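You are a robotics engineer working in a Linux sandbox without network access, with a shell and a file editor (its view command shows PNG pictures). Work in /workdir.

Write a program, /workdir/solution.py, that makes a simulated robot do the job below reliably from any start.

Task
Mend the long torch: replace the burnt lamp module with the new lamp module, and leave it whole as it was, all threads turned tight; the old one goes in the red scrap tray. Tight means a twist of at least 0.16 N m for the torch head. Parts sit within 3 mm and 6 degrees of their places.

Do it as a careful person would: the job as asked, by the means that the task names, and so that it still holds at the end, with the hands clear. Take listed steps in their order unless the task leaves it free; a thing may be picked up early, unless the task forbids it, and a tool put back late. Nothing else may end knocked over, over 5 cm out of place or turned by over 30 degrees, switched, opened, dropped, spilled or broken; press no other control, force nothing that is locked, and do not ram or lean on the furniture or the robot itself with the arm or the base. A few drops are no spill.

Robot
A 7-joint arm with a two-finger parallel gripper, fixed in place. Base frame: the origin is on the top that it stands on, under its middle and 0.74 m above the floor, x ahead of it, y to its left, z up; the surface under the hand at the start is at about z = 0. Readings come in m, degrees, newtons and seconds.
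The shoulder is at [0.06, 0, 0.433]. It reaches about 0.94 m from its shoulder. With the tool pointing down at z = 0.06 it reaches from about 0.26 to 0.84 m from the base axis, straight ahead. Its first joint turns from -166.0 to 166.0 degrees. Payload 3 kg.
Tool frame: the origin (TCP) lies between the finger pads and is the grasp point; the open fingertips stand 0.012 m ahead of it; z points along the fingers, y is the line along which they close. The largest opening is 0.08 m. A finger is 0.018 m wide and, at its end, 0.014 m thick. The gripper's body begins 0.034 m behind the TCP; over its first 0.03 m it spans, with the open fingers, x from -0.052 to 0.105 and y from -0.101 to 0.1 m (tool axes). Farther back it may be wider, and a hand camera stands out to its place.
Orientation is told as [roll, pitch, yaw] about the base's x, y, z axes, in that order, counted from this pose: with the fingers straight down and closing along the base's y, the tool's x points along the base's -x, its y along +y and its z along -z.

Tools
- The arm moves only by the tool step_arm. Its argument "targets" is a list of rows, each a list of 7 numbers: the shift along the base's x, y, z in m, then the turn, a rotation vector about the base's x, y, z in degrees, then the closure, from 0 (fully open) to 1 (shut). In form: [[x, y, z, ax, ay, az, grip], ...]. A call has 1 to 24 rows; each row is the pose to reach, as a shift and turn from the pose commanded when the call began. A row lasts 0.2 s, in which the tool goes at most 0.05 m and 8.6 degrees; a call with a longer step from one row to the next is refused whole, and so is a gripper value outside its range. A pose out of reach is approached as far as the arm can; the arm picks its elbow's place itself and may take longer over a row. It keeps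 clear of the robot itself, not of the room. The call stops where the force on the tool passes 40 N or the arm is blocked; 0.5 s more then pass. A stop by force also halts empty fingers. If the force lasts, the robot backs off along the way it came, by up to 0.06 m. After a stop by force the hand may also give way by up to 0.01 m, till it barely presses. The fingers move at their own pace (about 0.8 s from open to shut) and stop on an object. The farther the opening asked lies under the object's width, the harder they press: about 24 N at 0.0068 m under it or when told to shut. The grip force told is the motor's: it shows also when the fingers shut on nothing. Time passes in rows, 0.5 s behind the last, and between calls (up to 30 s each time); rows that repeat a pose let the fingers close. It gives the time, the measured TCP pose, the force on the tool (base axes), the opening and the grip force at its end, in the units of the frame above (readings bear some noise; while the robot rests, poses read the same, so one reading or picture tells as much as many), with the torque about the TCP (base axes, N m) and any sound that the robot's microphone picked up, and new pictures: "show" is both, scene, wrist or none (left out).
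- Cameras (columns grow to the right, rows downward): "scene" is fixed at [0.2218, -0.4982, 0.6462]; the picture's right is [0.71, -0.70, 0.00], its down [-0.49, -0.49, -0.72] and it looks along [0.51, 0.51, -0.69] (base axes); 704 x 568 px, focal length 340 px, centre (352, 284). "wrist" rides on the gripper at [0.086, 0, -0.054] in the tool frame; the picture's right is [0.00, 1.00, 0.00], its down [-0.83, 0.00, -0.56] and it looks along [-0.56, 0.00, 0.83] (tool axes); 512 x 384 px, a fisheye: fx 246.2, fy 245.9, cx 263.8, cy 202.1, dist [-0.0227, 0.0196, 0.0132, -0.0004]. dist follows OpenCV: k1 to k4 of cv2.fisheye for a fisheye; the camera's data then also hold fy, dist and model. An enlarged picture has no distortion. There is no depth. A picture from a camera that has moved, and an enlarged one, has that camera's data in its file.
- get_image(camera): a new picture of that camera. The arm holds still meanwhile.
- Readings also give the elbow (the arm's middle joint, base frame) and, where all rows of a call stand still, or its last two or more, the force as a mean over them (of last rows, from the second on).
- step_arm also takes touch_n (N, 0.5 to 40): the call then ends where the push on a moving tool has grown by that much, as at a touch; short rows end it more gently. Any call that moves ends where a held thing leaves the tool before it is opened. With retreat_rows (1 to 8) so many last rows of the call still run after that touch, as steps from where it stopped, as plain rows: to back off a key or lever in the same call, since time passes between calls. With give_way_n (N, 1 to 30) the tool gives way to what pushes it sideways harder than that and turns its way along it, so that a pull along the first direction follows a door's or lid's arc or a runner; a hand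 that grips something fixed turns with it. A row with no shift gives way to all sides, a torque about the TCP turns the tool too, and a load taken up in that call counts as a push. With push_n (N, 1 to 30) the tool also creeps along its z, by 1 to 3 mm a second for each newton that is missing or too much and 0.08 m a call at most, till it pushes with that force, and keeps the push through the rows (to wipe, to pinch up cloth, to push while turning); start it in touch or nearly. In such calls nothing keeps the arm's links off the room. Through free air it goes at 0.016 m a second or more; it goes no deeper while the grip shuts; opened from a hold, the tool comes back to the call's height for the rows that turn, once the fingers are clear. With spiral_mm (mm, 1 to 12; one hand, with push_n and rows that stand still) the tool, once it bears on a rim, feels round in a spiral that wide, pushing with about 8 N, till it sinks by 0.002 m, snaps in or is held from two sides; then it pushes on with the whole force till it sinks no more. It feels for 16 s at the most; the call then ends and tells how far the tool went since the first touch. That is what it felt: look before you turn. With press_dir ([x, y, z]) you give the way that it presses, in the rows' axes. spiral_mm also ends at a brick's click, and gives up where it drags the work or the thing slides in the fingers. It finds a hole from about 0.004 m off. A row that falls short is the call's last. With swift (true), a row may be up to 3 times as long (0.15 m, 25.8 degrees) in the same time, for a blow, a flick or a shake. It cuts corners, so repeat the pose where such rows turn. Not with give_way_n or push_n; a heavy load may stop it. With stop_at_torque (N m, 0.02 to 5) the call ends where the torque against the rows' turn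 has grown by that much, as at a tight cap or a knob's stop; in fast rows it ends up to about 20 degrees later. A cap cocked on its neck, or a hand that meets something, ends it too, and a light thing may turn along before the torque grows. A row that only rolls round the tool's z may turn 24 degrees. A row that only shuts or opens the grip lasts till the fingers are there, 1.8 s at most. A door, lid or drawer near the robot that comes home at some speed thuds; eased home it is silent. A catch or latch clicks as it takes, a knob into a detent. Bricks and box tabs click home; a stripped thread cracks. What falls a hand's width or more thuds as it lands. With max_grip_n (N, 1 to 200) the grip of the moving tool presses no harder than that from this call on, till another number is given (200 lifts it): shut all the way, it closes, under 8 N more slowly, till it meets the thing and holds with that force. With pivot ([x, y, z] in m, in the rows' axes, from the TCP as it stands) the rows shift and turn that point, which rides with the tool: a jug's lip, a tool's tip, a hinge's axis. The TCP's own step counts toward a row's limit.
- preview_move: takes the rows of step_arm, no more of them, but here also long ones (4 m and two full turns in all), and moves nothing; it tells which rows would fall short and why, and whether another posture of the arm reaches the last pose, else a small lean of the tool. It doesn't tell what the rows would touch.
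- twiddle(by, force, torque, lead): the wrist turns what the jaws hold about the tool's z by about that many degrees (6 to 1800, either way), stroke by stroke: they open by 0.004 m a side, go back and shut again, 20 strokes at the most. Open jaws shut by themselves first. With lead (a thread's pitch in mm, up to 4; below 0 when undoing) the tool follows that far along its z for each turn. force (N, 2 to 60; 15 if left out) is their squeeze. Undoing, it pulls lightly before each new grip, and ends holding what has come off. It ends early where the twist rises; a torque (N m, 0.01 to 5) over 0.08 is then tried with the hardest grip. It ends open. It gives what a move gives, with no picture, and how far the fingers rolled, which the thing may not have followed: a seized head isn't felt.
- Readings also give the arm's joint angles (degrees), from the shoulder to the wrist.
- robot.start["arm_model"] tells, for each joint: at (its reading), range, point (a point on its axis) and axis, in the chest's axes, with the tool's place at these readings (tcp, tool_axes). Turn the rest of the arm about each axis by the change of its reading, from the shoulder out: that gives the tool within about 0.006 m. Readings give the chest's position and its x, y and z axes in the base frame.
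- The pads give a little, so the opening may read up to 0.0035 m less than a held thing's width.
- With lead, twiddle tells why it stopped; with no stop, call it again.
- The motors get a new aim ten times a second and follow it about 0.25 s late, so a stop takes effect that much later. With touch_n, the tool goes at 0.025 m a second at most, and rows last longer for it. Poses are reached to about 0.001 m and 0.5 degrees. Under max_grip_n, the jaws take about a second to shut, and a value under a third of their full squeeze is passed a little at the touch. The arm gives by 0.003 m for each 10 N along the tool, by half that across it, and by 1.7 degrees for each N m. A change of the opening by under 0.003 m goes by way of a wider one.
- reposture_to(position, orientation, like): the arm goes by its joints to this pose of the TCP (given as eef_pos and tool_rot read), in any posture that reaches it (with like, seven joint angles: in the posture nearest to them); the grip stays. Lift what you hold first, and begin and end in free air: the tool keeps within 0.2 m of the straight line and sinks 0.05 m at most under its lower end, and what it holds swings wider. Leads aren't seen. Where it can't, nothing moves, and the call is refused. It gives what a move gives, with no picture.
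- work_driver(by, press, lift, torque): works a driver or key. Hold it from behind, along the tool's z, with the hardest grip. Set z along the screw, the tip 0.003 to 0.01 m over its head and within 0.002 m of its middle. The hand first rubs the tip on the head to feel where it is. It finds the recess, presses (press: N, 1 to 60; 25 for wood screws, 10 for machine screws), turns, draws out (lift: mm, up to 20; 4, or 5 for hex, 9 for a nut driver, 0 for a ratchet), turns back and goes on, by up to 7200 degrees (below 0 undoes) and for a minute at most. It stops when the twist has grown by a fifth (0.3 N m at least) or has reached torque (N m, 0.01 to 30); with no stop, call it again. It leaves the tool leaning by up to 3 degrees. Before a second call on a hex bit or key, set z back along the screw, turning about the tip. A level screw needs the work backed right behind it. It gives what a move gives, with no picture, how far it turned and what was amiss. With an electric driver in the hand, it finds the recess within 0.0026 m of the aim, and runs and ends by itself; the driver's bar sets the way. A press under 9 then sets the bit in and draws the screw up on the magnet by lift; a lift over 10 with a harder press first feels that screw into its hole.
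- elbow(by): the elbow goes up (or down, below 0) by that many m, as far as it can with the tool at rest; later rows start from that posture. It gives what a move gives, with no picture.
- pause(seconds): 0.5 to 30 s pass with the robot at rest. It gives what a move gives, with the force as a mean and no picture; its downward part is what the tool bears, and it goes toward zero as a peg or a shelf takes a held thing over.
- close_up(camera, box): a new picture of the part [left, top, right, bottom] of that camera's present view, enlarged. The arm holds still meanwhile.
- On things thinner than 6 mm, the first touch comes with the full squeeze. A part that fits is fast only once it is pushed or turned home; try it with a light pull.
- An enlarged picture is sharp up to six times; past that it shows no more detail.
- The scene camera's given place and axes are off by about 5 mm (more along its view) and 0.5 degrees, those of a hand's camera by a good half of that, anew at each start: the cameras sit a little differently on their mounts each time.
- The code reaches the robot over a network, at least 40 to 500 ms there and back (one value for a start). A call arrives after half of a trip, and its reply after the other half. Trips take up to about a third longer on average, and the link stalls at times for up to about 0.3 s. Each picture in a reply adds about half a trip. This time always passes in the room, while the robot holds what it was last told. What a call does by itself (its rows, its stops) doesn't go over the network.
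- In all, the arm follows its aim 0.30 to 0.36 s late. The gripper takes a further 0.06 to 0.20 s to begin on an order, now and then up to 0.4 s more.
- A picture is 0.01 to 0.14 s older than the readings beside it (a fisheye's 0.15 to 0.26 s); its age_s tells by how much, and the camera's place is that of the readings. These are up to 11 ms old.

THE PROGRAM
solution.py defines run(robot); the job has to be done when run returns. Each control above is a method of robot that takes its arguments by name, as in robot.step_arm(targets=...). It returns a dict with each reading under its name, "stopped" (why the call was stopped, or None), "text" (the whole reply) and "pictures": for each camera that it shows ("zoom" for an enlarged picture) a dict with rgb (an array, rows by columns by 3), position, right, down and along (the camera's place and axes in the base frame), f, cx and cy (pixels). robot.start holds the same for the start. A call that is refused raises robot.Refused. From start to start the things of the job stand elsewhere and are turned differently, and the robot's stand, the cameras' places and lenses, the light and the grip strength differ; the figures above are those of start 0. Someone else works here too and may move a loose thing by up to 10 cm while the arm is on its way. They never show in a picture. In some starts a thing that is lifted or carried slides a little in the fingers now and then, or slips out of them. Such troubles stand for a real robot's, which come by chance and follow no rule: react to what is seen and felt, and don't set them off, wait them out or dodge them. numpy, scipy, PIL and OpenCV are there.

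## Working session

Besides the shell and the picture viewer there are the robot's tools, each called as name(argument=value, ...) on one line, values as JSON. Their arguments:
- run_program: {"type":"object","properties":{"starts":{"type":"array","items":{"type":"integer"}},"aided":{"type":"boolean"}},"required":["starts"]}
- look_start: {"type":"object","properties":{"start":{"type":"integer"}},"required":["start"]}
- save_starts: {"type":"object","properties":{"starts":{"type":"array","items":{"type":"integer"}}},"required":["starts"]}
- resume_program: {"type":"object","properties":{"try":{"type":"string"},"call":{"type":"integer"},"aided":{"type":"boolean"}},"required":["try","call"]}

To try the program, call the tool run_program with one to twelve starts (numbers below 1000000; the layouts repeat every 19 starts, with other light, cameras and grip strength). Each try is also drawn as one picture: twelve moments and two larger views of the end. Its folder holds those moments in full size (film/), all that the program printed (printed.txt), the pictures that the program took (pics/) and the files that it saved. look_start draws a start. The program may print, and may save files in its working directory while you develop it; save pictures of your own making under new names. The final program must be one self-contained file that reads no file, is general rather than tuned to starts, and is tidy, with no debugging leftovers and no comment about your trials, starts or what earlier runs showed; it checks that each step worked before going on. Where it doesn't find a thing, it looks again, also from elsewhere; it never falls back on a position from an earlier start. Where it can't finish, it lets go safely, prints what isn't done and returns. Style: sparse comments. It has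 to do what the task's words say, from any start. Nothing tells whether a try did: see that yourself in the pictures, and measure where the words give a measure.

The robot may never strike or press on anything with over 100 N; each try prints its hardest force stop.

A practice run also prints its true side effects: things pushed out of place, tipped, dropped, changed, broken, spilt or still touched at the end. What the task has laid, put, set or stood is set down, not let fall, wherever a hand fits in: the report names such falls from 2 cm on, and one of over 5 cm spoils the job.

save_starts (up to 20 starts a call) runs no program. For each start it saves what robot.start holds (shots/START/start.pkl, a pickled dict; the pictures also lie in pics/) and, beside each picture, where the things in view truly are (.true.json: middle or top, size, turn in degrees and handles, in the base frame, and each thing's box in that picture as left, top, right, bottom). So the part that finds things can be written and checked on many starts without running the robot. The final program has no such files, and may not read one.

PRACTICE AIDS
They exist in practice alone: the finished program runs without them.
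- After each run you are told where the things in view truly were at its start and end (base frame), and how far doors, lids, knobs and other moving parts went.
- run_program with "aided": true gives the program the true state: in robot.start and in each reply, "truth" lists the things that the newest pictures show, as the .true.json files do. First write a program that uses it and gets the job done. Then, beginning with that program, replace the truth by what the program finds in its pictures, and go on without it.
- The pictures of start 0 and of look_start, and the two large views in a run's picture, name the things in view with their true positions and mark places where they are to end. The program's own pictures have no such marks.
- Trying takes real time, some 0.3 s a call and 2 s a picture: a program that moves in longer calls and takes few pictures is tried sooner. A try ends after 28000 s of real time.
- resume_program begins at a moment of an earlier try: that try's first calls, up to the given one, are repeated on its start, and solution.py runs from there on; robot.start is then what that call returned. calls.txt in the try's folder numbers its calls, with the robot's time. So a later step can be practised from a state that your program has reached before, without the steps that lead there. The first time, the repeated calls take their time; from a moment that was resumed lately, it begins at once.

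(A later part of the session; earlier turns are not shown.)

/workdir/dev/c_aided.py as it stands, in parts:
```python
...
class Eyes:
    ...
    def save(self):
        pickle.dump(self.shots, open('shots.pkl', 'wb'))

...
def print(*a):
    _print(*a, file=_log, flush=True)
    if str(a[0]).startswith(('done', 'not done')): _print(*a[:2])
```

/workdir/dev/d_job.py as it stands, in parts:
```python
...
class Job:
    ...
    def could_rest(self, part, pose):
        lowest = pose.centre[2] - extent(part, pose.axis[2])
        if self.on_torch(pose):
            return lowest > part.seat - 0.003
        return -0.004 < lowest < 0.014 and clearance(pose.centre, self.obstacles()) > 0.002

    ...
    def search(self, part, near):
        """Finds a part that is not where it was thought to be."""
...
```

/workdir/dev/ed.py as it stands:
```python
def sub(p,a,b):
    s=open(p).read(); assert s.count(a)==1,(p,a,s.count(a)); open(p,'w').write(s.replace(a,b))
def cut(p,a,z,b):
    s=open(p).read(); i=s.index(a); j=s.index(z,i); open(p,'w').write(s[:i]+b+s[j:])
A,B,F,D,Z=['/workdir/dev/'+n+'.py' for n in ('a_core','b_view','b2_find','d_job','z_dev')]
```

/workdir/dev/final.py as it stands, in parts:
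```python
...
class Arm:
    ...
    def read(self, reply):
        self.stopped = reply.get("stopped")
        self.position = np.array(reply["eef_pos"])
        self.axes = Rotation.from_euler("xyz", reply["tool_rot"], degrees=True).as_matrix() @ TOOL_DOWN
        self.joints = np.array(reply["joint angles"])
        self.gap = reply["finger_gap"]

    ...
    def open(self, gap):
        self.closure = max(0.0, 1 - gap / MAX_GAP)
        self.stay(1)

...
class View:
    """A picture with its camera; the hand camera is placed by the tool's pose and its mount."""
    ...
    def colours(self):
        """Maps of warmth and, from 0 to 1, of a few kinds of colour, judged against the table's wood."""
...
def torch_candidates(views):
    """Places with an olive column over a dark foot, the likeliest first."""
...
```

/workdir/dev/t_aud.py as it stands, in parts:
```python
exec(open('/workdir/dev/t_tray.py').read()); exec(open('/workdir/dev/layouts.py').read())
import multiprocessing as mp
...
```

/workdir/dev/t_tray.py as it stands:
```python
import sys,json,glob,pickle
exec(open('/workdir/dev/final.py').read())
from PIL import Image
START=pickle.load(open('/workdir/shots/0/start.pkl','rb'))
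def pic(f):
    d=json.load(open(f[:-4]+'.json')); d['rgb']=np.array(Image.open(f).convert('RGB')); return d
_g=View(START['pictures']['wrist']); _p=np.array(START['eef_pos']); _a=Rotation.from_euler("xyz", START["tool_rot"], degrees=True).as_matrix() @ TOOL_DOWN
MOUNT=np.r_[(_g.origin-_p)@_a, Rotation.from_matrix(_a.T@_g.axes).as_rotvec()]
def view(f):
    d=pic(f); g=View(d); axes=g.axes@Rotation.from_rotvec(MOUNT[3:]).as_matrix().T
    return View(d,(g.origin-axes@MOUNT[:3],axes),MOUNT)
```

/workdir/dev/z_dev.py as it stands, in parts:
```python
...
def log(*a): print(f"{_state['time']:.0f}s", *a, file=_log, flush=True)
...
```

View /workdir/v/s.png

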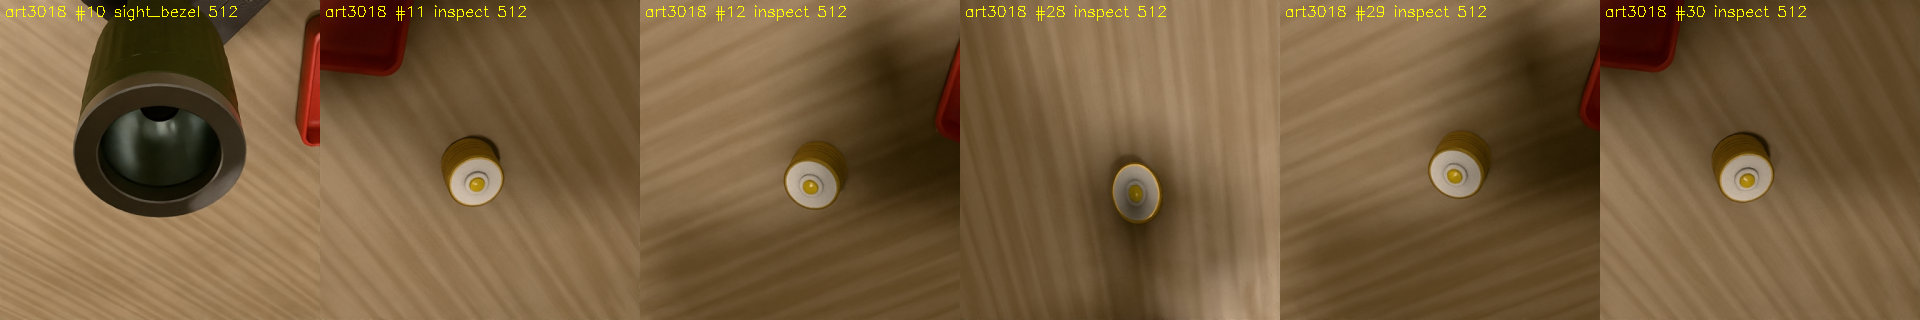

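```bash
cd /workdir && cat dev/t_mo.py; cat > /tmp/t.py <<'E'
import re,glob,math
import numpy as np
H={'lamp':(0.0114,0.0128)}
rows=[]
for f in sorted(glob.glob('/workdir/runs/0*/log.txt')):
    if int(f.split('/')[-2][:3])<19: continue
    fits=[]
    for l in open(f):
        m=re.search(r'free #\d+ 3 \[(.*?)\] tilt (\d+) dir (-?\d+) q (\S+)',l) or re.search(r'free #\d+ 2 \[(.*?)\] tilt (\d+) dir (-?\d+) q (\S+)',l)
        if m: fits.append((eval(m[1]),int(m[2]),float(m[4]))); continue
        if 'inspected' in l and fits:
            b=max(fits,key=lambda x:x[2]); m=re.search(r'inspected (\w+) (\[.*?\])?.*true (\[.*?\]) tilt (\d+)',l)
            if m and b[2]>0.39:
                t=np.array(eval(m[3]))*1000; near=np.linalg.norm(np.array(b[0])[:2]-t[:2])<6
                got=m[2] and np.linalg.norm(np.array(eval(m[2]))-t)<4
                rows.append((f.split('/')[-2],near,bool(got),round(b[0][2]-t[2],1),b,m[1],t.tolist(),m[4]))
            fits=[]
print('dz of right fits',np.percentile([r[3] for r in rows if r[1]],[0,1,5,50,95,100]))
for r in rows:
    if not r[2]: print(r)
E
python3 /tmp/t.py
```

```text
exec(open('/workdir/dev/t_common.py').read())
import re,os; ONLY=os.environ.get('ONLY')
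for run in sys.argv[1:]:
    try: S=load(run)
    except Exception: continue
    j,W=scene(S); part=NEW_LAMP; seen=0
    byname={p.name:p for p in NAMES}; last=None; todo=[]
    for l in open(f'/workdir/runs/{run}/log.txt'):
        m=re.search(r'SEARCH (.*?) \[',l) or re.search(r'close (.*?) True',l) or re.search(r'held #\d+ (.*?) moved',l)
        if m: part=byname[m[1]]
        m=re.search(r'free #(\d+)',l)
        if m and int(m[1])!=last and S[int(m[1])]['tag']=='inspect': last=int(m[1]); todo.append((last,part))
    done=[]
    for i,part in todo:
        s=S[i]; pt=s['args'][0]
        if any(p is part and np.linalg.norm(pt-x)<0.004 for p,x in done): continue
        done.append((part,pt))
        j.places={p:Pose(np.array(s['true'][n]['centre']),UP) for p,n in NAMES.items() if p is not part and n in s['true']}
        idx=[k for k in range(i-4,i+1) if S[k]['tag']=='inspect' and len(S[k]['args'])>1 and np.allclose(S[k]['args'][0],pt)]
        Z=[V(S[k]) for k in idx]; Z=[z for z in Z if z.sees(pt,j.obstacles())]
        if len(Z)<2 or (ONLY and part is not NEW_LAMP): continue
        floors=np.arange(part.seat,j.rim()+0.005,0.005) if pt[2]>0.1 else (0,0.006); t0=time.time()
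        fits=[fit_free(part,Z,st) for t in (0,20,45,70,90) for st in np.array_split(resting_states(part,pt,floors,t,0.012),1+(t==90))]
        raw=max(q for p,q in fits)
        fits=[(p,q,colour_share(part,Z,p)) for p,q in fits if j.could_rest(part,p)]
        fits=[f for f in fits if f[2]>0.3]
        p,q,c=max(fits,key=lambda f:f[1],default=(None,0,0)); t=s['true'][NAMES[part]]
        there=np.linalg.norm(np.array(t['centre'])-pt)<0.03
        mk=[round(float(end_marks(part,Z,x)),2) for x in (p,Pose(p.centre,-p.axis))] if p else None
        if there or q>0.3: print(run[1:3]+'/'+run[9:],i,part.name[:9],'THERE' if there else 'no   ',len(Z),f'raw {raw:.2f} q {q:.2f} col {c:.2f}',P(p),mk,t['centre'],t.get('tilt'),t.get('yaw'),flush=True)
dz of right fits [-3.9  -3.7  -3.14 -0.6   0.7   2.  ]
('019_start120', np.False_, False, np.float64(116.3), ((432.2, 319.7, 128.3), 21, 0.42), 'False', [518.0, 279.0, 12.0], '0')
('019_start124', np.False_, False, np.float64(115.6), ((234.4, 318.2, 127.6), 15, 0.46), 'False', [331.0, 304.0, 12.0], '180')
('019_start124', np.False_, False, np.float64(116.3), ((234.4, 318.5, 128.3), 19, 0.45), 'False', [268.0, 440.0, 12.0], '180')
('019_start127', np.False_, False, np.float64(111.5), ((332.6, 319.9, 128.5), 19, 0.43), 'True', [400.0, 130.0, 17.0], '90')
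('019_start127', np.False_, False, np.float64(111.3), ((334.2, 318.4, 128.3), 19, 0.44), 'False', [400.0, 130.0, 17.0], '90')
('019_start129', np.False_, False, np.float64(111.5), ((632.4, 271.0, 128.5), 17, 0.4), 'False', [593.0, 178.0, 17.0], '49')
('019_start129', np.False_, False, np.float64(0.6), ((783.7, 294.8, 17.6), 0, 0.66), 'False', [593.0, 178.0, 17.0], '49')
('019_start129', np.False_, False, np.float64(-0.1), ((784.2, 294.6, 16.9), 1, 0.65), 'False', [593.0, 178.0, 17.0], '49')
('019_start129', np.False_, False, np.float64(-4.6), ((173.6, 237.1, 12.4), 11, 0.5), 'True', [593.0, 178.0, 17.0], '49')
('019_start132', np.True_, False, np.float64(-1.2), ((350.3, 59.4, 23.8), 87, 0.41), 'True', [350.0, 65.0, 25.0], '90')
('020_start124', np.True_, False, np.float64(0.6), ((234.5, 318.5, 128.6), 20, 0.47), 'False', [234.0, 319.0, 128.0], '0')
('020_start124', np.False_, False, np.float64(115.8), ((234.6, 317.7, 127.8), 16, 0.46), 'False', [267.0, 453.0, 12.0], '180')
('020_start127', np.False_, False, np.float64(115.0), ((334.1, 317.9, 128.0), 17, 0.44), 'False', [350.0, 182.0, 13.0], '90')
('020_start127', np.False_, False, np.float64(3.6), ((411.3, 177.0, 16.6), 91, 0.41), 'False', [350.0, 182.0, 13.0], '90')
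('020_start129', np.False_, False, np.float64(116.6), ((633.4, 268.3, 128.6), 21, 0.42), 'False', [612.0, 205.0, 12.0], '180')
('021_start127', np.False_, False, np.float64(115.2), ((334.1, 318.1, 127.2), 16, 0.43), 'False', [365.0, 269.0, 12.0], '0')
('021_start127', np.False_, False, np.float64(2.8), ((412.0, 178.9, 14.8), 1, 0.64), 'False', [365.0, 269.0, 12.0], '0')
('022_start134', np.False_, False, np.float64(3.0), ((545.0, 281.8, 16.0), 0, 0.64), 'False', [676.0, 260.0, 13.0], '90')
('022_start137', np.False_, False, np.float64(3.7), ((358.4, -210.4, 16.7), 1, 0.6), 'False', [556.0, -139.0, 13.0], '90')
('022_start138', np.False_, False, np.float64(3.5), ((206.7, 519.4, 15.5), 1, 0.64), 'False', [57.0, 283.0, 12.0], '0')
('022_start139', np.False_, False, np.float64(1.9), ((711.1, 352.5, 14.9), 0, 0.7), 'False', [450.0, 48.0, 13.0], '90')
('022_start142', np.True_, False, np.float64(-1.5), ((385.6, 220.5, 126.5), 18, 0.43), 'False', [384.0, 220.0, 128.0], '0')
('022_start143', np.False_, False, np.float64(1.5), ((465.8, 297.2, 14.5), 1, 0.64), 'False', [233.0, 448.0, 13.0], '90')
('024_start137', np.False_, False, np.float64(1.9), ((358.3, -211.0, 14.9), 2, 0.55), 'False', [556.0, -140.0, 13.0], '90')
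('024_start139', np.False_, False, np.float64(2.5), ((707.0, 345.4, 15.5), 1, 0.69), 'False', [430.0, 111.0, 13.0], '90')
('024_start140', np.True_, False, np.float64(-3.4), ((658.2, -28.3, 12.6), 36, 0.61), 'True', [658.0, -29.0, 16.0], '30')
('024_start143', np.False_, False, np.float64(1.5), ((469.0, 298.1, 14.5), 1, 0.64), 'False', [16.0, 297.0, 13.0], '90')
('026_start3005', np.False_, False, np.float64(3.3), ((398.0, 215.1, 15.3), 1, 0.66), 'False', [604.0, 382.0, 12.0], '0')
('026_start3018', np.True_, False, np.float64(-3.9), ((269.2, -619.4, 8.1), 5, 0.64), 'True', [269.0, -619.0, 12.0], '0')
```

```bash
cd /workdir && grep -B9 "inspected False" runs/020_start124/log.txt | grep -E "SEARCH|FORCED|inspected" | head; grep -E "SEARCH|FORCED|inspected" runs/022_start142/log.txt | cut -c1-150; cat > /tmp/e.py <<'E'
exec(open('/workdir/dev/ed.py').read())
sub(D,'return -0.004 < lowest < 0.014','return -0.008 < lowest < 0.014')
E
python3 /tmp/e.py; cd runs; (timeout 570 python3 ../dev/t_mo.py 019_start12{0,1,2,3,4,5,6,7,9} 020_start12{1,2,4,6,7,9} > /tmp/m1.txt &  timeout 570 python3 ../dev/t_mo.py 021_start1* 022_start1* 024_start1* 026_start30{05,18,19,11} > /tmp/m2.txt; wait); cat /tmp/m1.txt /tmp/m2.txt | awk '$4=="no"' | cut -c1-200;  cat /tmp/m1.txt /tmp/m2.txt | wc -l
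```

```text
248s   inspected False None true [0.234, 0.319, 0.128] tilt 0 yaw 3.0 STALE
389s   inspected False None true [0.267, 0.453, 0.012] tilt 180 yaw -22.0
613s   inspected False None true [0.143, 0.426, 0.014] tilt 0 yaw 26.0
56s   inspected True [456.0, 301.0, 11.4] tilt 0 dir 0 true [0.456, 0.301, 0.012] tilt 0 yaw 18.0
145s FORCED DROP torch head [384.1, 175.9]
152s SEARCH torch head [383.8, 177.2, 199.1]
167s   inspected False None true [0.289, 0.221, 0.025] tilt 90 yaw 163.0
202s   inspected False None true [0.289, 0.221, 0.025] tilt 90 yaw 163.0
231s   inspected True [288.7, 221.2, 24.3] tilt 90 dir -107 true [0.289, 0.221, 0.025] tilt 90 yaw 163.0
492s   inspected True [382.9, 6.6, 24.3] tilt 90 dir 58 true [0.383, 0.007, 0.025] tilt 90 yaw -32.0
601s FORCED DROP burnt lamp module [398.8, 212.1]
609s SEARCH burnt lamp module [400.2, 211.4, 201.3]
624s   inspected False None true [0.384, 0.22, 0.128] tilt 0 yaw 3.0 STALE
657s   inspected True [547.6, 99.4, 16.8] tilt 90 dir 153 true [0.549, 0.099, 0.017] tilt 90 yaw -117.0
683s FORCED DROP new lamp module [387.7, 223.9]
691s SEARCH new lamp module [387.8, 224.1, 201.0]
706s   inspected True [383.5, 219.2, 132.2] tilt 31 dir -132 true [0.383, 0.219, 0.132] tilt 31 yaw 9.0
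769s   inspected False None true [0.287, 0.304, 0.014] tilt 0 yaw 148.0
769s SEARCH reflector [252.5, 244.0, 14.0]
805s   inspected False None true [0.287, 0.304, 0.014] tilt 0 yaw 148.0
821s   inspected True [287.5, 303.9, 14.0] tilt 0 dir 0 true [0.287, 0.304, 0.014] tilt 0 yaw 148.0
20/122 119 reflector no    2 raw 0.34 q 0.34 col 1.00 [321.9, 165.5, 18.1] t44 d90 [-0.0, -0.0] [-0.448, 1.046, -0.721] 90 92.0
146
```

```bash
cd /workdir && cat /tmp/m1.txt /tmp/m2.txt | python3 -c "
import sys,re,numpy as np
for l in sys.stdin:
    if 'THERE' not in l: continue
    q=float(re.search(r' q (\S+)',l)[1]); m=re.search(r'(\[[^\]]*\]) t(\d+) d\S+ \[.*?\] (\[.*?\]) (\d+)',l)
    if q<0.42 or not m or np.linalg.norm(np.array(eval(m[1]))-1000*np.array(eval(m[3])))>4.5 or abs(min(int(m[2]),180-int(m[2]))-min(int(m[4]),180-int(m[4])))>8: print(l.strip())
"
```

```text
19/121 33 reflector THERE 3 raw 0.22 q 0.22 col 1.00 [375.1, 64.0, 24.5] t19 d-148 [-0.1, -0.23] [0.377, 0.064, 0.019] 90 -20.0
19/121 39 reflector THERE 3 raw 0.27 q 0.26 col 1.00 [384.4, 59.7, 26.1] t94 d70 [-0.13, -0.14] [0.377, 0.064, 0.019] 90 -20.0
19/121 72 reflector THERE 3 raw 0.21 q 0.21 col 1.00 [370.4, 67.2, 12.7] t92 d168 [-0.06, -0.09] [0.377, 0.064, 0.019] 90 -20.0
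19/127 43 burnt lam THERE 3 raw 0.50 q 0.00 col 0.00 None None [0.4, 0.13, 0.017] 90 112.0
19/127 46 burnt lam THERE 3 raw 0.49 q 0.00 col 0.00 None None [0.4, 0.13, 0.017] 90 112.0
19/127 49 burnt lam THERE 3 raw 0.26 q 0.26 col 0.70 [434.5, 145.9, 7.7] t74 d22 [-0.07, 0.0] [0.4, 0.13, 0.017] 90 112.0
20/124 35 burnt lam THERE 3 raw 0.47 q 0.00 col 0.00 None None [0.234, 0.319, 0.128] 0 3.0
20/126 49 burnt lam THERE 3 raw 0.48 q 0.00 col 0.00 None None [0.232, -0.495, 0.017] 90 -34.0
22/142 58 burnt lam THERE 3 raw 0.43 q 0.00 col 0.00 None None [0.384, 0.22, 0.128] 0 3.0
22/143 36 reflector THERE 3 raw 0.25 q 0.25 col 1.00 [79.3, 372.1, 21.6] t59 d-74 [-0.05, -0.17] [0.076, 0.376, 0.019] 90 96.0
22/143 42 reflector THERE 3 raw 0.22 q 0.22 col 1.00 [76.9, 372.5, 12.5] t93 d93 [-0.05, -0.1] [0.076, 0.376, 0.019] 90 96.0
22/143 58 reflector THERE 3 raw 0.25 q 0.25 col 1.00 [78.3, 374.8, 19.1] t102 d101 [-0.07, -0.04] [0.076, 0.376, 0.019] 90 96.0
24/143 28 reflector THERE 3 raw 0.27 q 0.27 col 1.00 [-3.1, 350.1, 24.3] t79 d-94 [-0.0, -0.08] [-0.005, 0.352, 0.019] 90 86.0
```

```bash
cd /workdir && dev/build.sh && awk 'length>120' solution.py; cp dev/final.py dev/final_027.py; mkdir -p dev/v027; cp dev/a_core.py dev/b_view.py dev/b2_find.py dev/d_job.py dev/v027/
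```

```text
1543 /workdir/solution.py
```

run_program(starts=[4002,4003,4004,4005,4006,4007,4008,4009,4010,4011,4012,4013])

```text
start 4002: the program ran to its end; ended at 549 s after 267 calls; force stops 0; side effects: none; picture: runs/027_start4002/film.png
truly, at the start (base frame, m): lamp module middle [0.281, -0.388, 0.012], turned 156.0 degrees; reflector middle [0.27, -0.284, 0.146], turned -90.0 degrees; torch head middle [0.27, -0.284, 0.14], turned -90.0 degrees; burnt lamp module middle [0.27, -0.284, 0.128], turned -90.0 degrees; scrap tray top [0.288, -0.499, 0.004], turned 43.0 degrees; leaflet middle [0.494, -0.312, 0.133], turned -92.0 degrees; long torch body middle [0.27, -0.284, 0.066], turned -90.0 degrees; red scrap tray middle [0.288, -0.499, 0.011], turned 43.0 degrees
truly, at the end (base frame, m): lamp module middle [0.27, -0.285, 0.128], turned 93.0 degrees; reflector middle [0.27, -0.285, 0.146], turned -73.0 degrees; torch head middle [0.27, -0.284, 0.14], turned -100.0 degrees; burnt lamp module middle [0.286, -0.496, 0.016], turned -98.0 degrees; scrap tray top [0.288, -0.499, 0.004], turned 43.0 degrees; long torch body middle [0.27, -0.284, 0.066], turned -90.0 degrees; leaflet middle [0.494, -0.312, 0.133], turned -92.0 degrees; red scrap tray middle [0.288, -0.499, 0.011], turned 43.0 degrees
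The torch is mended.

start 4003: the program ran to its end; ended at 483 s after 273 calls; force stops 0; side effects: none; picture: runs/027_start4003/film.png
truly, at the start (base frame, m): lamp module middle [0.369, 0.403, 0.012], turned -80.0 degrees; reflector middle [0.334, 0.32, 0.146], turned 0.0 degrees; torch head middle [0.334, 0.32, 0.14], turned 0.0 degrees; scrap tray top [0.411, 0.18, 0.004], turned -74.0 degrees; long torch body middle [0.334, 0.32, 0.066], turned 0.0 degrees; leaflet middle [0.426, 0.543, 0.133], turned 2.0 degrees; yellow collar bit middle [-0.114, 0.425, 0.033], turned 0.0 degrees
truly, at the end (base frame, m): lamp module middle [0.334, 0.32, 0.128], turned -74.0 degrees; reflector middle [0.334, 0.319, 0.146], turned 11.0 degrees; torch head middle [0.334, 0.32, 0.14], turned 164.0 degrees; burnt lamp module middle [0.411, 0.181, 0.016], turned -28.0 degrees; scrap tray top [0.411, 0.18, 0.004], turned -74.0 degrees; long torch body middle [0.334, 0.32, 0.066], turned -4.0 degrees; leaflet middle [0.426, 0.543, 0.133], turned 2.0 degrees; red scrap tray middle [0.411, 0.18, 0.011], turned -74.0 degrees
The torch is mended.

start 4004: the program ran to its end; ended at 550 s after 303 calls; force stops 0; side effects: torch head on the floor; picture: runs/027_start4004/film.png
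truly, at the start (base frame, m): lamp module middle [0.428, 0.192, 0.012], turned 65.0 degrees; reflector middle [0.334, 0.32, 0.146], turned 0.0 degrees; torch head middle [0.334, 0.32, 0.14], turned 0.0 degrees; burnt lamp module middle [0.334, 0.32, 0.128], turned 0.0 degrees; scrap tray top [0.545, 0.267, 0.004], turned 28.0 degrees; long torch body middle [0.334, 0.32, 0.066], turned 0.0 degrees; red scrap tray middle [0.545, 0.267, 0.011], turned 28.0 degrees
truly, at the end (base frame, m): lamp module middle [0.428, 0.192, 0.012], turned 65.0 degrees; reflector middle [0.334, 0.32, 0.146], turned 4.0 degrees; torch head middle [-0.086, -0.256, -0.715], turned -140.0 degrees; burnt lamp module middle [0.334, 0.32, 0.128], turned 4.0 degrees; scrap tray top [0.545, 0.267, 0.004], turned 28.0 degrees; long torch body middle [0.334, 0.32, 0.066], turned 4.0 degrees; yellow collar bit middle [-0.114, 0.425, 0.033], turned 0.0 degrees
The torch head has slipped out of the fingers; looking for it.
Stopped, because the torch head was not found. Not done: taking the torch apart; scrapping the burnt lamp module; putting the torch together with the new lamp module; tightening the torch head.

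start 4005: the program ran to its end; ended at 469 s after 234 calls; force stops 0; side effects: none; picture: runs/027_start4005/film.png
truly, at the start (base frame, m): lamp module middle [0.663, 0.335, 0.012], turned 60.0 degrees; reflector middle [0.634, 0.27, 0.146], turned 0.0 degrees; torch head middle [0.634, 0.27, 0.14], turned 0.0 degrees; burnt lamp module middle [0.634, 0.27, 0.128], turned 0.0 degrees; scrap tray top [0.785, 0.297, 0.004], turned -176.0 degrees
truly, at the end (base frame, m): lamp module middle [0.634, 0.27, 0.128], turned 10.0 degrees; reflector middle [0.634, 0.269, 0.146], turned 88.0 degrees; torch head middle [0.634, 0.27, 0.14], turned -11.0 degrees; burnt lamp module middle [0.784, 0.296, 0.016], turned -129.0 degrees; scrap tray top [0.785, 0.297, 0.004], turned -176.0 degrees; long torch body middle [0.634, 0.27, 0.066], turned -3.0 degrees; leaflet middle [0.644, 0.515, 0.133], turned 1.0 degrees; red scrap tray middle [0.785, 0.297, 0.011], turned -176.0 degrees
The torch is mended.

start 4006: the program ran to its end; ended at 480 s after 234 calls; force stops 0; side effects: none; picture: runs/027_start4006/film.png
truly, at the start (base frame, m): lamp module middle [0.269, -0.619, 0.012], turned -78.0 degrees; reflector middle [0.22, -0.334, 0.146], turned -90.0 degrees; torch head middle [0.22, -0.334, 0.14], turned -90.0 degrees; burnt lamp module middle [0.22, -0.334, 0.128], turned -90.0 degrees; scrap tray top [0.262, -0.489, 0.004], turned -46.0 degrees; long torch body middle [0.22, -0.334, 0.066], turned -90.0 degrees; leaflet middle [0.476, -0.341, 0.133], turned -89.0 degrees; red scrap tray middle [0.262, -0.489, 0.011], turned -46.0 degrees
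truly, at the end (base frame, m): lamp module middle [0.22, -0.334, 0.128], turned -64.0 degrees; reflector middle [0.22, -0.334, 0.146], turned -78.0 degrees; torch head middle [0.22, -0.334, 0.14], turned -117.0 degrees; burnt lamp module middle [0.26, -0.489, 0.016], turned -40.0 degrees; scrap tray top [0.262, -0.489, 0.004], turned -46.0 degrees; long torch body middle [0.22, -0.334, 0.066], turned -94.0 degrees; leaflet middle [0.476, -0.341, 0.133], turned -89.0 degrees; red scrap tray middle [0.262, -0.489, 0.011], turned -46.0 degrees
The torch is mended.

start 4007: the program ran to its end; ended at 475 s after 238 calls; force stops 0; side effects: none; picture: runs/027_start4007/film.png
truly, at the start (base frame, m): lamp module middle [0.514, 0.215, 0.012], turned -51.0 degrees; reflector middle [0.384, 0.22, 0.146], turned 0.0 degrees; torch head middle [0.384, 0.22, 0.14], turned 0.0 degrees; burnt lamp module middle [0.384, 0.22, 0.128], turned 0.0 degrees; scrap tray top [0.656, 0.206, 0.004], turned 160.0 degrees; long torch body middle [0.384, 0.22, 0.066], turned 0.0 degrees; red scrap tray middle [0.656, 0.206, 0.011], turned 160.0 degrees; leaflet middle [0.335, 0.447, 0.133], turned 3.0 degrees
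truly, at the end (base frame, m): lamp module middle [0.384, 0.22, 0.128], turned -29.0 degrees; reflector middle [0.384, 0.219, 0.146], turned -138.0 degrees; torch head middle [0.384, 0.22, 0.14], turned -12.0 degrees; burnt lamp module middle [0.651, 0.206, 0.016], turned -12.0 degrees; scrap tray top [0.656, 0.206, 0.004], turned 160.0 degrees; long torch body middle [0.384, 0.22, 0.066], turned -3.0 degrees; leaflet middle [0.335, 0.447, 0.133], turned 3.0 degrees; red scrap tray middle [0.656, 0.206, 0.011], turned 160.0 degrees
The torch is mended.

start 4008: the program ran to its end; ended at 509 s after 255 calls; force stops 0; side effects: none; picture: runs/027_start4008/film.png
truly, at the start (base frame, m): lamp module middle [0.455, 0.308, 0.012], turned -101.0 degrees; reflector middle [0.334, 0.22, 0.146], turned 0.0 degrees; torch head middle [0.334, 0.22, 0.14], turned 0.0 degrees; burnt lamp module middle [0.334, 0.22, 0.128], turned 0.0 degrees; scrap tray top [0.542, 0.115, 0.004], turned 42.0 degrees; leaflet middle [0.289, 0.472, 0.133], turned 0.0 degrees; long torch body middle [0.334, 0.22, 0.066], turned 0.0 degrees
truly, at the end (base frame, m): lamp module middle [0.334, 0.219, 0.128], turned -92.0 degrees; reflector middle [0.334, 0.219, 0.146], turned 11.0 degrees; torch head middle [0.334, 0.22, 0.14], turned -19.0 degrees; burnt lamp module middle [0.541, 0.117, 0.016], turned -81.0 degrees; scrap tray top [0.542, 0.115, 0.004], turned 42.0 degrees; long torch body middle [0.334, 0.22, 0.066], turned -4.0 degrees; leaflet middle [0.289, 0.472, 0.133], turned 0.0 degrees; red scrap tray middle [0.542, 0.115, 0.011], turned 42.0 degrees
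The torch is mended.

start 4009: the program ran to its end; ended at 19 s after 9 calls; force stops 0; side effects: none; picture: runs/027_start4009/film.png
truly, at the start (base frame, m): lamp module middle [0.461, 0.285, 0.012], turned 2.0 degrees; reflector middle [0.284, 0.32, 0.146], turned 0.0 degrees; torch head middle [0.284, 0.32, 0.14], turned 0.0 degrees; burnt lamp module middle [0.284, 0.32, 0.128], turned 0.0 degrees; scrap tray top [0.478, 0.396, 0.004], turned 51.0 degrees; long torch body middle [0.284, 0.32, 0.066], turned 0.0 degrees
truly, at the end (base frame, m): lamp module middle [0.461, 0.285, 0.012], turned 2.0 degrees; reflector middle [0.284, 0.32, 0.146], turned 0.0 degrees; torch head middle [0.284, 0.32, 0.14], turned 0.0 degrees; burnt lamp module middle [0.284, 0.32, 0.128], turned 0.0 degrees; scrap tray top [0.478, 0.396, 0.004], turned 51.0 degrees; purple collar bit middle [-0.19, 0.425, 0.033], turned 0.0 degrees; yellow collar bit middle [-0.164, 0.425, 0.033], turned 0.0 degrees; red collar bit middle [-0.216, 0.425, 0.033], turned 0.0 degrees; pink collar bit middle [-0.242, 0.425, 0.033], turned 0.0 degrees; blue collar bit middle [-0.268, 0.425, 0.033], turned 0.0 degrees; orange collar bit middle [-0.294, 0.425, 0.033], turned 0.0 degrees; ten millimetre socket middle [-0.175, 0.355, 0.014], turned 0.0 degrees; fourteen millimetre socket middle [-0.215, 0.355, 0.014], turned 0.0 degrees; white collar bit middle [-0.32, 0.425, 0.033], turned 0.0 degrees; long beech block middle [-0.255, 0.425, 0.009], turned 0.0 degrees; eight millimetre socket middle [-0.26, 0.355, 0.014], turned 0.0 degrees
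Stopped, because the arm did not get where it should (None). Not done: taking the torch apart; scrapping the burnt lamp module; putting the torch together with the new lamp module; tightening the torch head.

start 4010: the program ran to its end; ended at 421 s after 245 calls; force stops 0; side effects: none; picture: runs/027_start4010/film.png
truly, at the start (base frame, m): lamp module middle [0.669, 0.269, 0.012], turned -159.0 degrees; reflector middle [0.384, 0.27, 0.146], turned 0.0 degrees; torch head middle [0.384, 0.27, 0.14], turned 0.0 degrees; burnt lamp module middle [0.384, 0.27, 0.128], turned 0.0 degrees; scrap tray top [0.544, 0.282, 0.004], turned 116.0 degrees; long torch body middle [0.384, 0.27, 0.066], turned 0.0 degrees; leaflet middle [0.45, 0.505, 0.133], turned -5.0 degrees; yellow collar bit middle [-0.064, 0.375, 0.033], turned 0.0 degrees
truly, at the end (base frame, m): lamp module middle [0.384, 0.27, 0.128], turned -137.0 degrees; reflector middle [0.384, 0.27, 0.146], turned -147.0 degrees; torch head middle [0.384, 0.27, 0.14], turned -15.0 degrees; burnt lamp module middle [0.542, 0.28, 0.016], turned -11.0 degrees; scrap tray top [0.544, 0.282, 0.004], turned 116.0 degrees; long torch body middle [0.384, 0.27, 0.066], turned -4.0 degrees; leaflet middle [0.45, 0.505, 0.133], turned -5.0 degrees; red scrap tray middle [0.544, 0.282, 0.011], turned 116.0 degrees
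The torch is mended.

start 4011: the program ran to its end; ended at 409 s after 208 calls; force stops 0; side effects: none; picture: runs/027_start4011/film.png
truly, at the start (base frame, m): lamp module middle [0.415, 0.313, 0.012], turned 168.0 degrees; reflector middle [0.284, 0.22, 0.146], turned 0.0 degrees; torch head middle [0.284, 0.22, 0.14], turned 0.0 degrees; burnt lamp module middle [0.284, 0.22, 0.128], turned 0.0 degrees; scrap tray top [0.51, 0.281, 0.004], turned -7.0 degrees; long torch body middle [0.284, 0.22, 0.066], turned 0.0 degrees; red scrap tray middle [0.51, 0.281, 0.011], turned -7.0 degrees; leaflet middle [0.272, 0.462, 0.133], turned -3.0 degrees
truly, at the end (base frame, m): reflector middle [0.284, 0.219, 0.146], turned 17.0 degrees; torch head middle [0.255, -0.022, 0.025], turned 126.0 degrees; burnt lamp module middle [0.505, 0.279, 0.016], turned -9.0 degrees; scrap tray top [0.51, 0.281, 0.004], turned -7.0 degrees; long torch body middle [0.284, 0.22, 0.066], turned 3.0 degrees
The torch head has slipped out of the fingers; looking for it.
Stopped, because the hand does not fit round the torch head. Not done: putting the torch together with the new lamp module; tightening the torch head.

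start 4012: the program ran to its end; ended at 479 s after 239 calls; force stops 0; side effects: none; picture: runs/027_start4012/film.png
truly, at the start (base frame, m): lamp module middle [0.651, 0.362, 0.012], turned -55.0 degrees; reflector middle [0.384, 0.32, 0.146], turned 0.0 degrees; torch head middle [0.384, 0.32, 0.14], turned 0.0 degrees; burnt lamp module middle [0.384, 0.32, 0.128], turned 0.0 degrees; scrap tray top [0.398, 0.214, 0.004], turned -145.0 degrees; long torch body middle [0.384, 0.32, 0.066], turned 0.0 degrees; red scrap tray middle [0.398, 0.214, 0.011], turned -145.0 degrees; leaflet middle [0.5, 0.514, 0.133], turned -1.0 degrees
truly, at the end (base frame, m): lamp module middle [0.384, 0.32, 0.128], turned -38.0 degrees; reflector middle [0.383, 0.32, 0.146], turned 86.0 degrees; torch head middle [0.384, 0.32, 0.14], turned -11.0 degrees; burnt lamp module middle [0.397, 0.214, 0.016], turned 21.0 degrees; scrap tray top [0.398, 0.214, 0.004], turned -145.0 degrees; long torch body middle [0.384, 0.32, 0.066], turned -4.0 degrees; leaflet middle [0.5, 0.514, 0.133], turned -1.0 degrees; red scrap tray middle [0.398, 0.214, 0.011], turned -145.0 degrees
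The torch is mended.

start 4013: the program ran to its end; ended at 516 s after 284 calls; force stops 0; side effects: none; picture: runs/027_start4013/film.png
truly, at the start (base frame, m): lamp module middle [0.546, -0.133, 0.012], turned -171.0 degrees; reflector middle [0.356, -0.045, 0.146], turned -45.0 degrees; torch head middle [0.356, -0.045, 0.14], turned -45.0 degrees; scrap tray top [0.359, -0.21, 0.004], turned 63.0 degrees; red scrap tray middle [0.359, -0.21, 0.011], turned 63.0 degrees
truly, at the end (base frame, m): lamp module middle [0.357, -0.046, 0.128], turned -171.0 degrees; reflector middle [0.357, -0.046, 0.146], turned -34.0 degrees; torch head middle [0.356, -0.045, 0.14], turned -58.0 degrees; burnt lamp module middle [0.36, -0.209, 0.016], turned -63.0 degrees; scrap tray top [0.359, -0.21, 0.004], turned 63.0 degrees; long torch body middle [0.356, -0.045, 0.066], turned -49.0 degrees; leaflet middle [0.445, 0.139, 0.133], turned -40.0 degrees; red scrap tray middle [0.359, -0.21, 0.011], turned 63.0 degrees
The torch is mended.
```

View /workdir/runs/027_start4004/film.png

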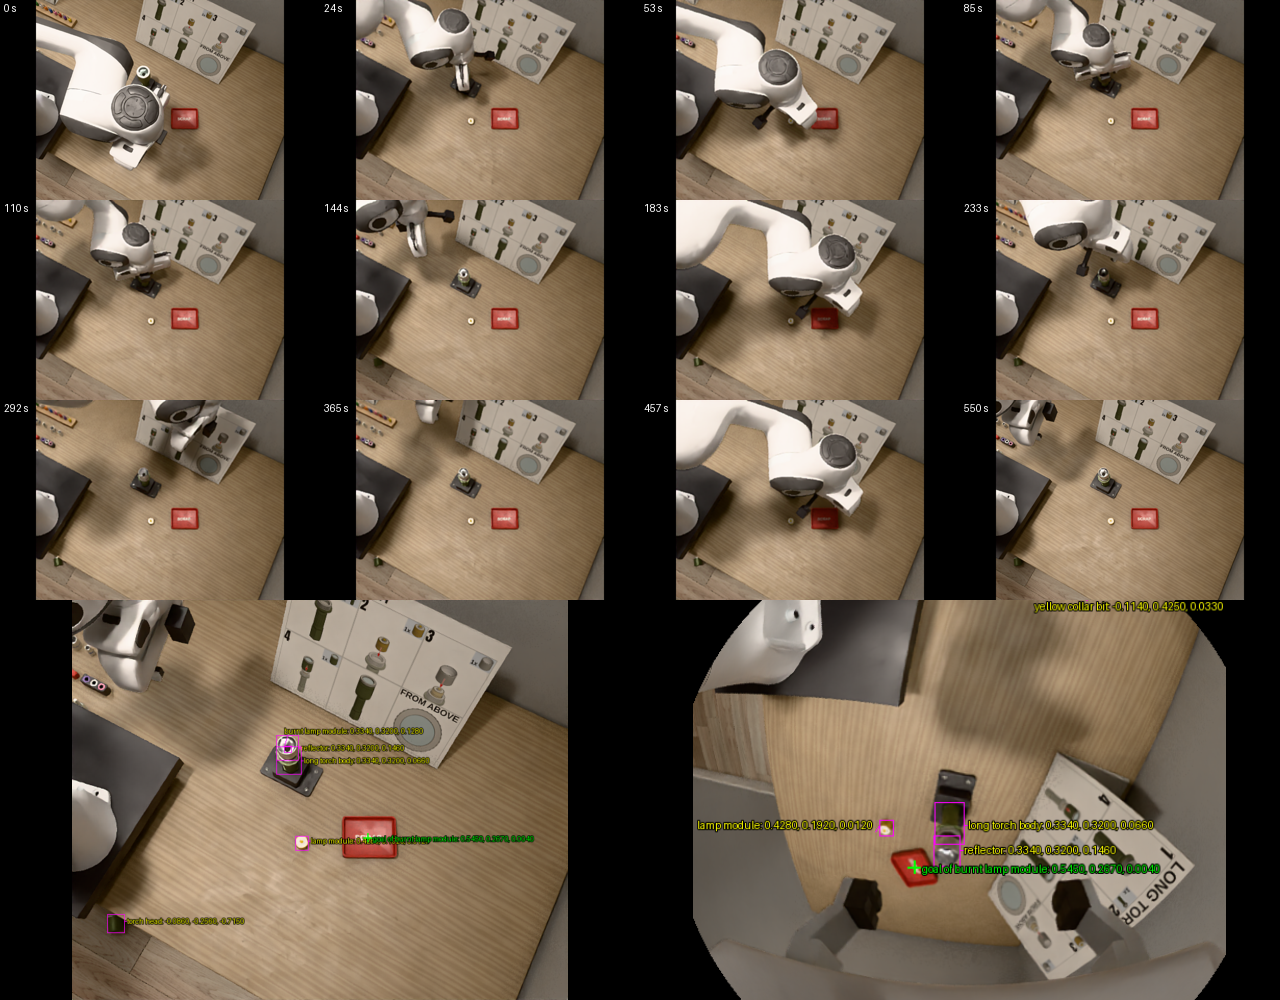

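View /workdir/runs/027_start4011/film.png

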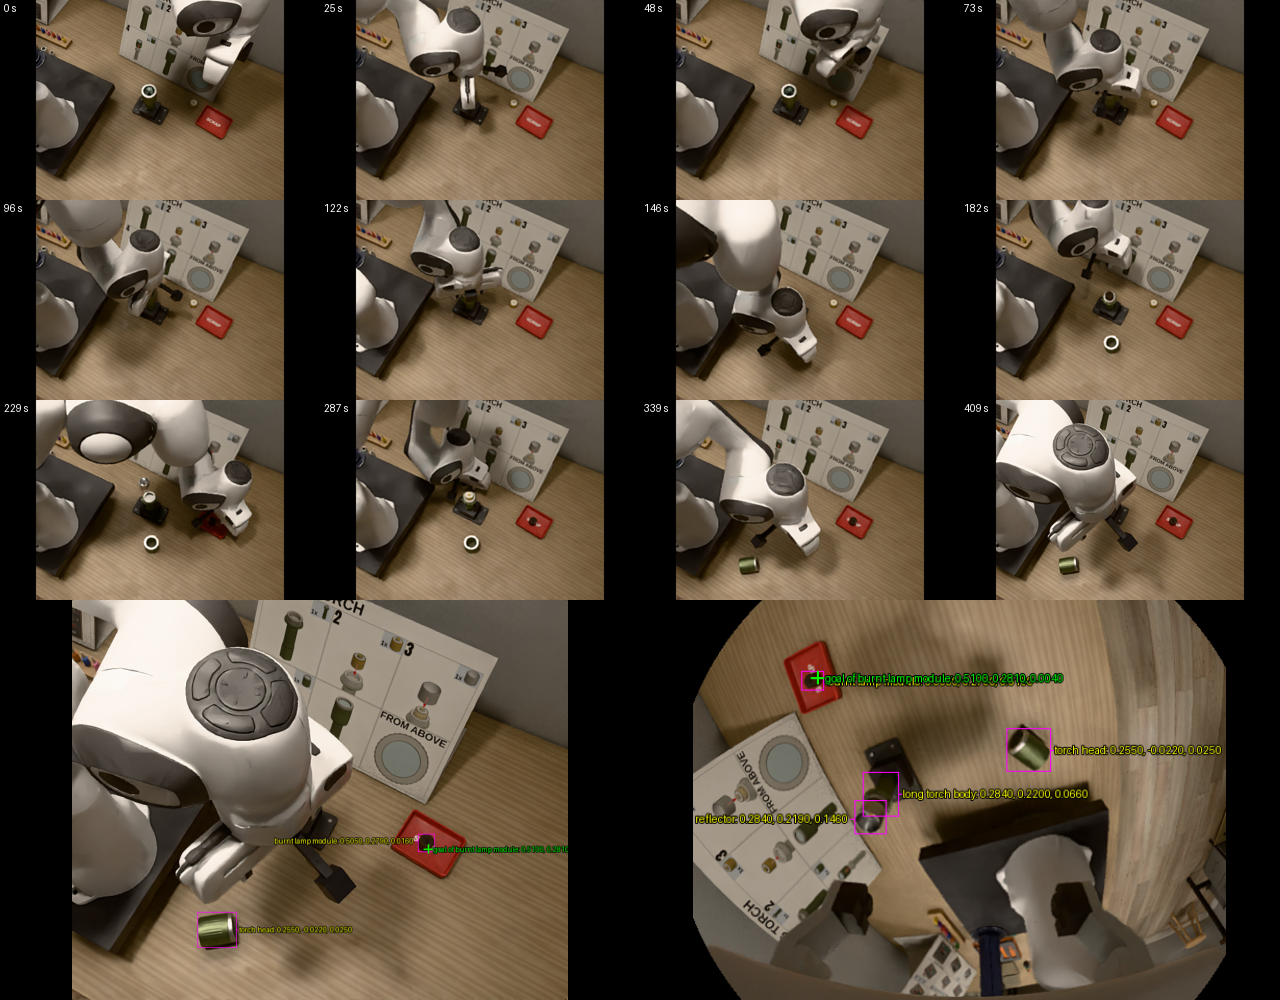

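```bash
cd /workdir; cat runs/027_start4009/calls.txt; ls runs/027_start4009/pics; sed -n 68,100p runs/027_start4004/calls.txt | tr '\n' ';'; echo; ls runs/027_start4004/pics | grep png | head -30 | tr '\n' ' '; echo; sed -n 165,208p runs/027_start4011/calls.txt | tr '\n' ';'; ls runs/027_start4011/pics | grep png | tail -14 | tr '\n' ' '
```

```text
1 2.7 s step_arm
2 5.0 s step_arm
3 7.2 s step_arm
4 9.4 s step_arm
5 11.6 s step_arm
6 15.9 s step_arm
7 17.5 s step_arm
8 18.7 s step_arm
000_scene.json
000_scene.png
000_wrist.json
000_wrist.png
68 132.0 s close_up;69 135.8 s step_arm;70 138.1 s reposture_to;71 139.5 s step_arm;72 141.0 s step_arm;73 142.3 s reposture_to;74 143.6 s step_arm;75 143.7 s get_image;76 147.2 s reposture_to;77 148.5 s step_arm;78 148.6 s get_image;79 152.1 s reposture_to;80 153.5 s step_arm;81 153.6 s get_image;82 161.2 s reposture_to;83 162.6 s step_arm;84 162.7 s close_up;85 166.2 s reposture_to;86 167.5 s step_arm;87 167.6 s close_up;88 171.2 s reposture_to;89 172.5 s step_arm;90 172.6 s close_up;91 177.6 s reposture_to;92 178.9 s step_arm;93 179.0 s close_up;94 182.6 s reposture_to;95 183.9 s step_arm;96 184.0 s close_up;97 187.5 s reposture_to;98 188.9 s step_arm;99 189.0 s close_up;100 194.6 s reposture_to;
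000_scene.png 000_wrist.png 003_wrist.png 004_zoom.png 008_wrist.png 009_zoom.png 013_wrist.png 014_zoom.png 018_wrist.png 019_zoom.png 023_zoom.png 027_zoom.png 031_zoom.png 035_zoom.png 039_zoom.png 042_zoom.png 086_zoom.png 095_wrist.png 098_wrist.png 102_wrist.png 106_zoom.png 109_zoom.png 113_zoom.png 116_zoom.png 120_zoom.png 123_zoom.png 127_wrist.png 130_zoom.png 134_zoom.png 137_zoom.png 
165 306.9 s step_arm;166 307.1 s close_up;167 310.1 s step_arm;168 311.3 s step_arm;169 312.7 s step_arm;170 314.9 s step_arm;171 315.1 s close_up;172 317.9 s reposture_to;173 319.7 s step_arm;174 320.9 s step_arm;175 321.0 s close_up;176 325.2 s step_arm;177 326.8 s step_arm;178 328.1 s step_arm;179 329.6 s step_arm;180 331.6 s step_arm;181 333.2 s step_arm;182 334.7 s step_arm;183 337.5 s step_arm;184 338.9 s step_arm;185 340.7 s step_arm;186 342.3 s step_arm;187 345.9 s reposture_to;188 347.2 s step_arm;189 347.4 s get_image;190 351.0 s reposture_to;191 352.4 s step_arm;192 352.5 s get_image;193 356.1 s reposture_to;194 357.5 s step_arm;195 357.7 s get_image;196 363.7 s reposture_to;197 365.1 s step_arm;198 365.2 s close_up;199 366.5 s step_arm;200 369.9 s reposture_to;201 371.3 s step_arm;202 371.5 s close_up;203 372.7 s step_arm;204 376.1 s reposture_to;205 377.5 s step_arm;206 377.7 s close_up;207 407.9 s step_arm;208 409.1 s step_arm;174_zoom.png 179_zoom.png 183_zoom.png 195_zoom.png 196_zoom.png 201_zoom.png 206_zoom.png 211_zoom.png 226_wrist.png 229_wrist.png 233_wrist.png 236_zoom.png 240_zoom.png 245_zoom.png 
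```

```bash
cd /workdir && cat > /tmp/t.py <<'E'
exec(open('/workdir/dev/t_tray.py').read())
R='/workdir/runs/027_start4009/pics/'
vs=[View(pic(R+'000_scene.png')),view(R+'000_wrist.png')]
print(vs[1].tool[0],vs[1].tool[1].round(2))
print(torch_candidates(vs))
ims=[]
for v in vs:
    ims.append(np.hstack([v.rgb.astype(np.uint8)]+[np.repeat((np.nan_to_num(v.colours[c],nan=0.3)*255).astype(np.uint8)[...,None],3,2) for c in ('olive','dark')]))
ims[1]=cv2.resize(ims[1],(ims[0].shape[1],528))
Image.fromarray(np.vstack(ims)).save('/workdir/v/s.png')
E
python3 /tmp/t.py
```

```text
[0.49904792 0.01677971 0.32101248] [[-1.  0. -0.]
 [ 0.  1.  0.]
 [ 0.  0. -1.]]
[(array([-0.406,  0.665]), 0.2438832337692205), (array([0.308, 0.329]), 0.21847952369448573), (array([-0.441,  0.504]), 0.1963620329541931), (array([-0.35 ,  0.581]), 0.19403183736842583)]
```

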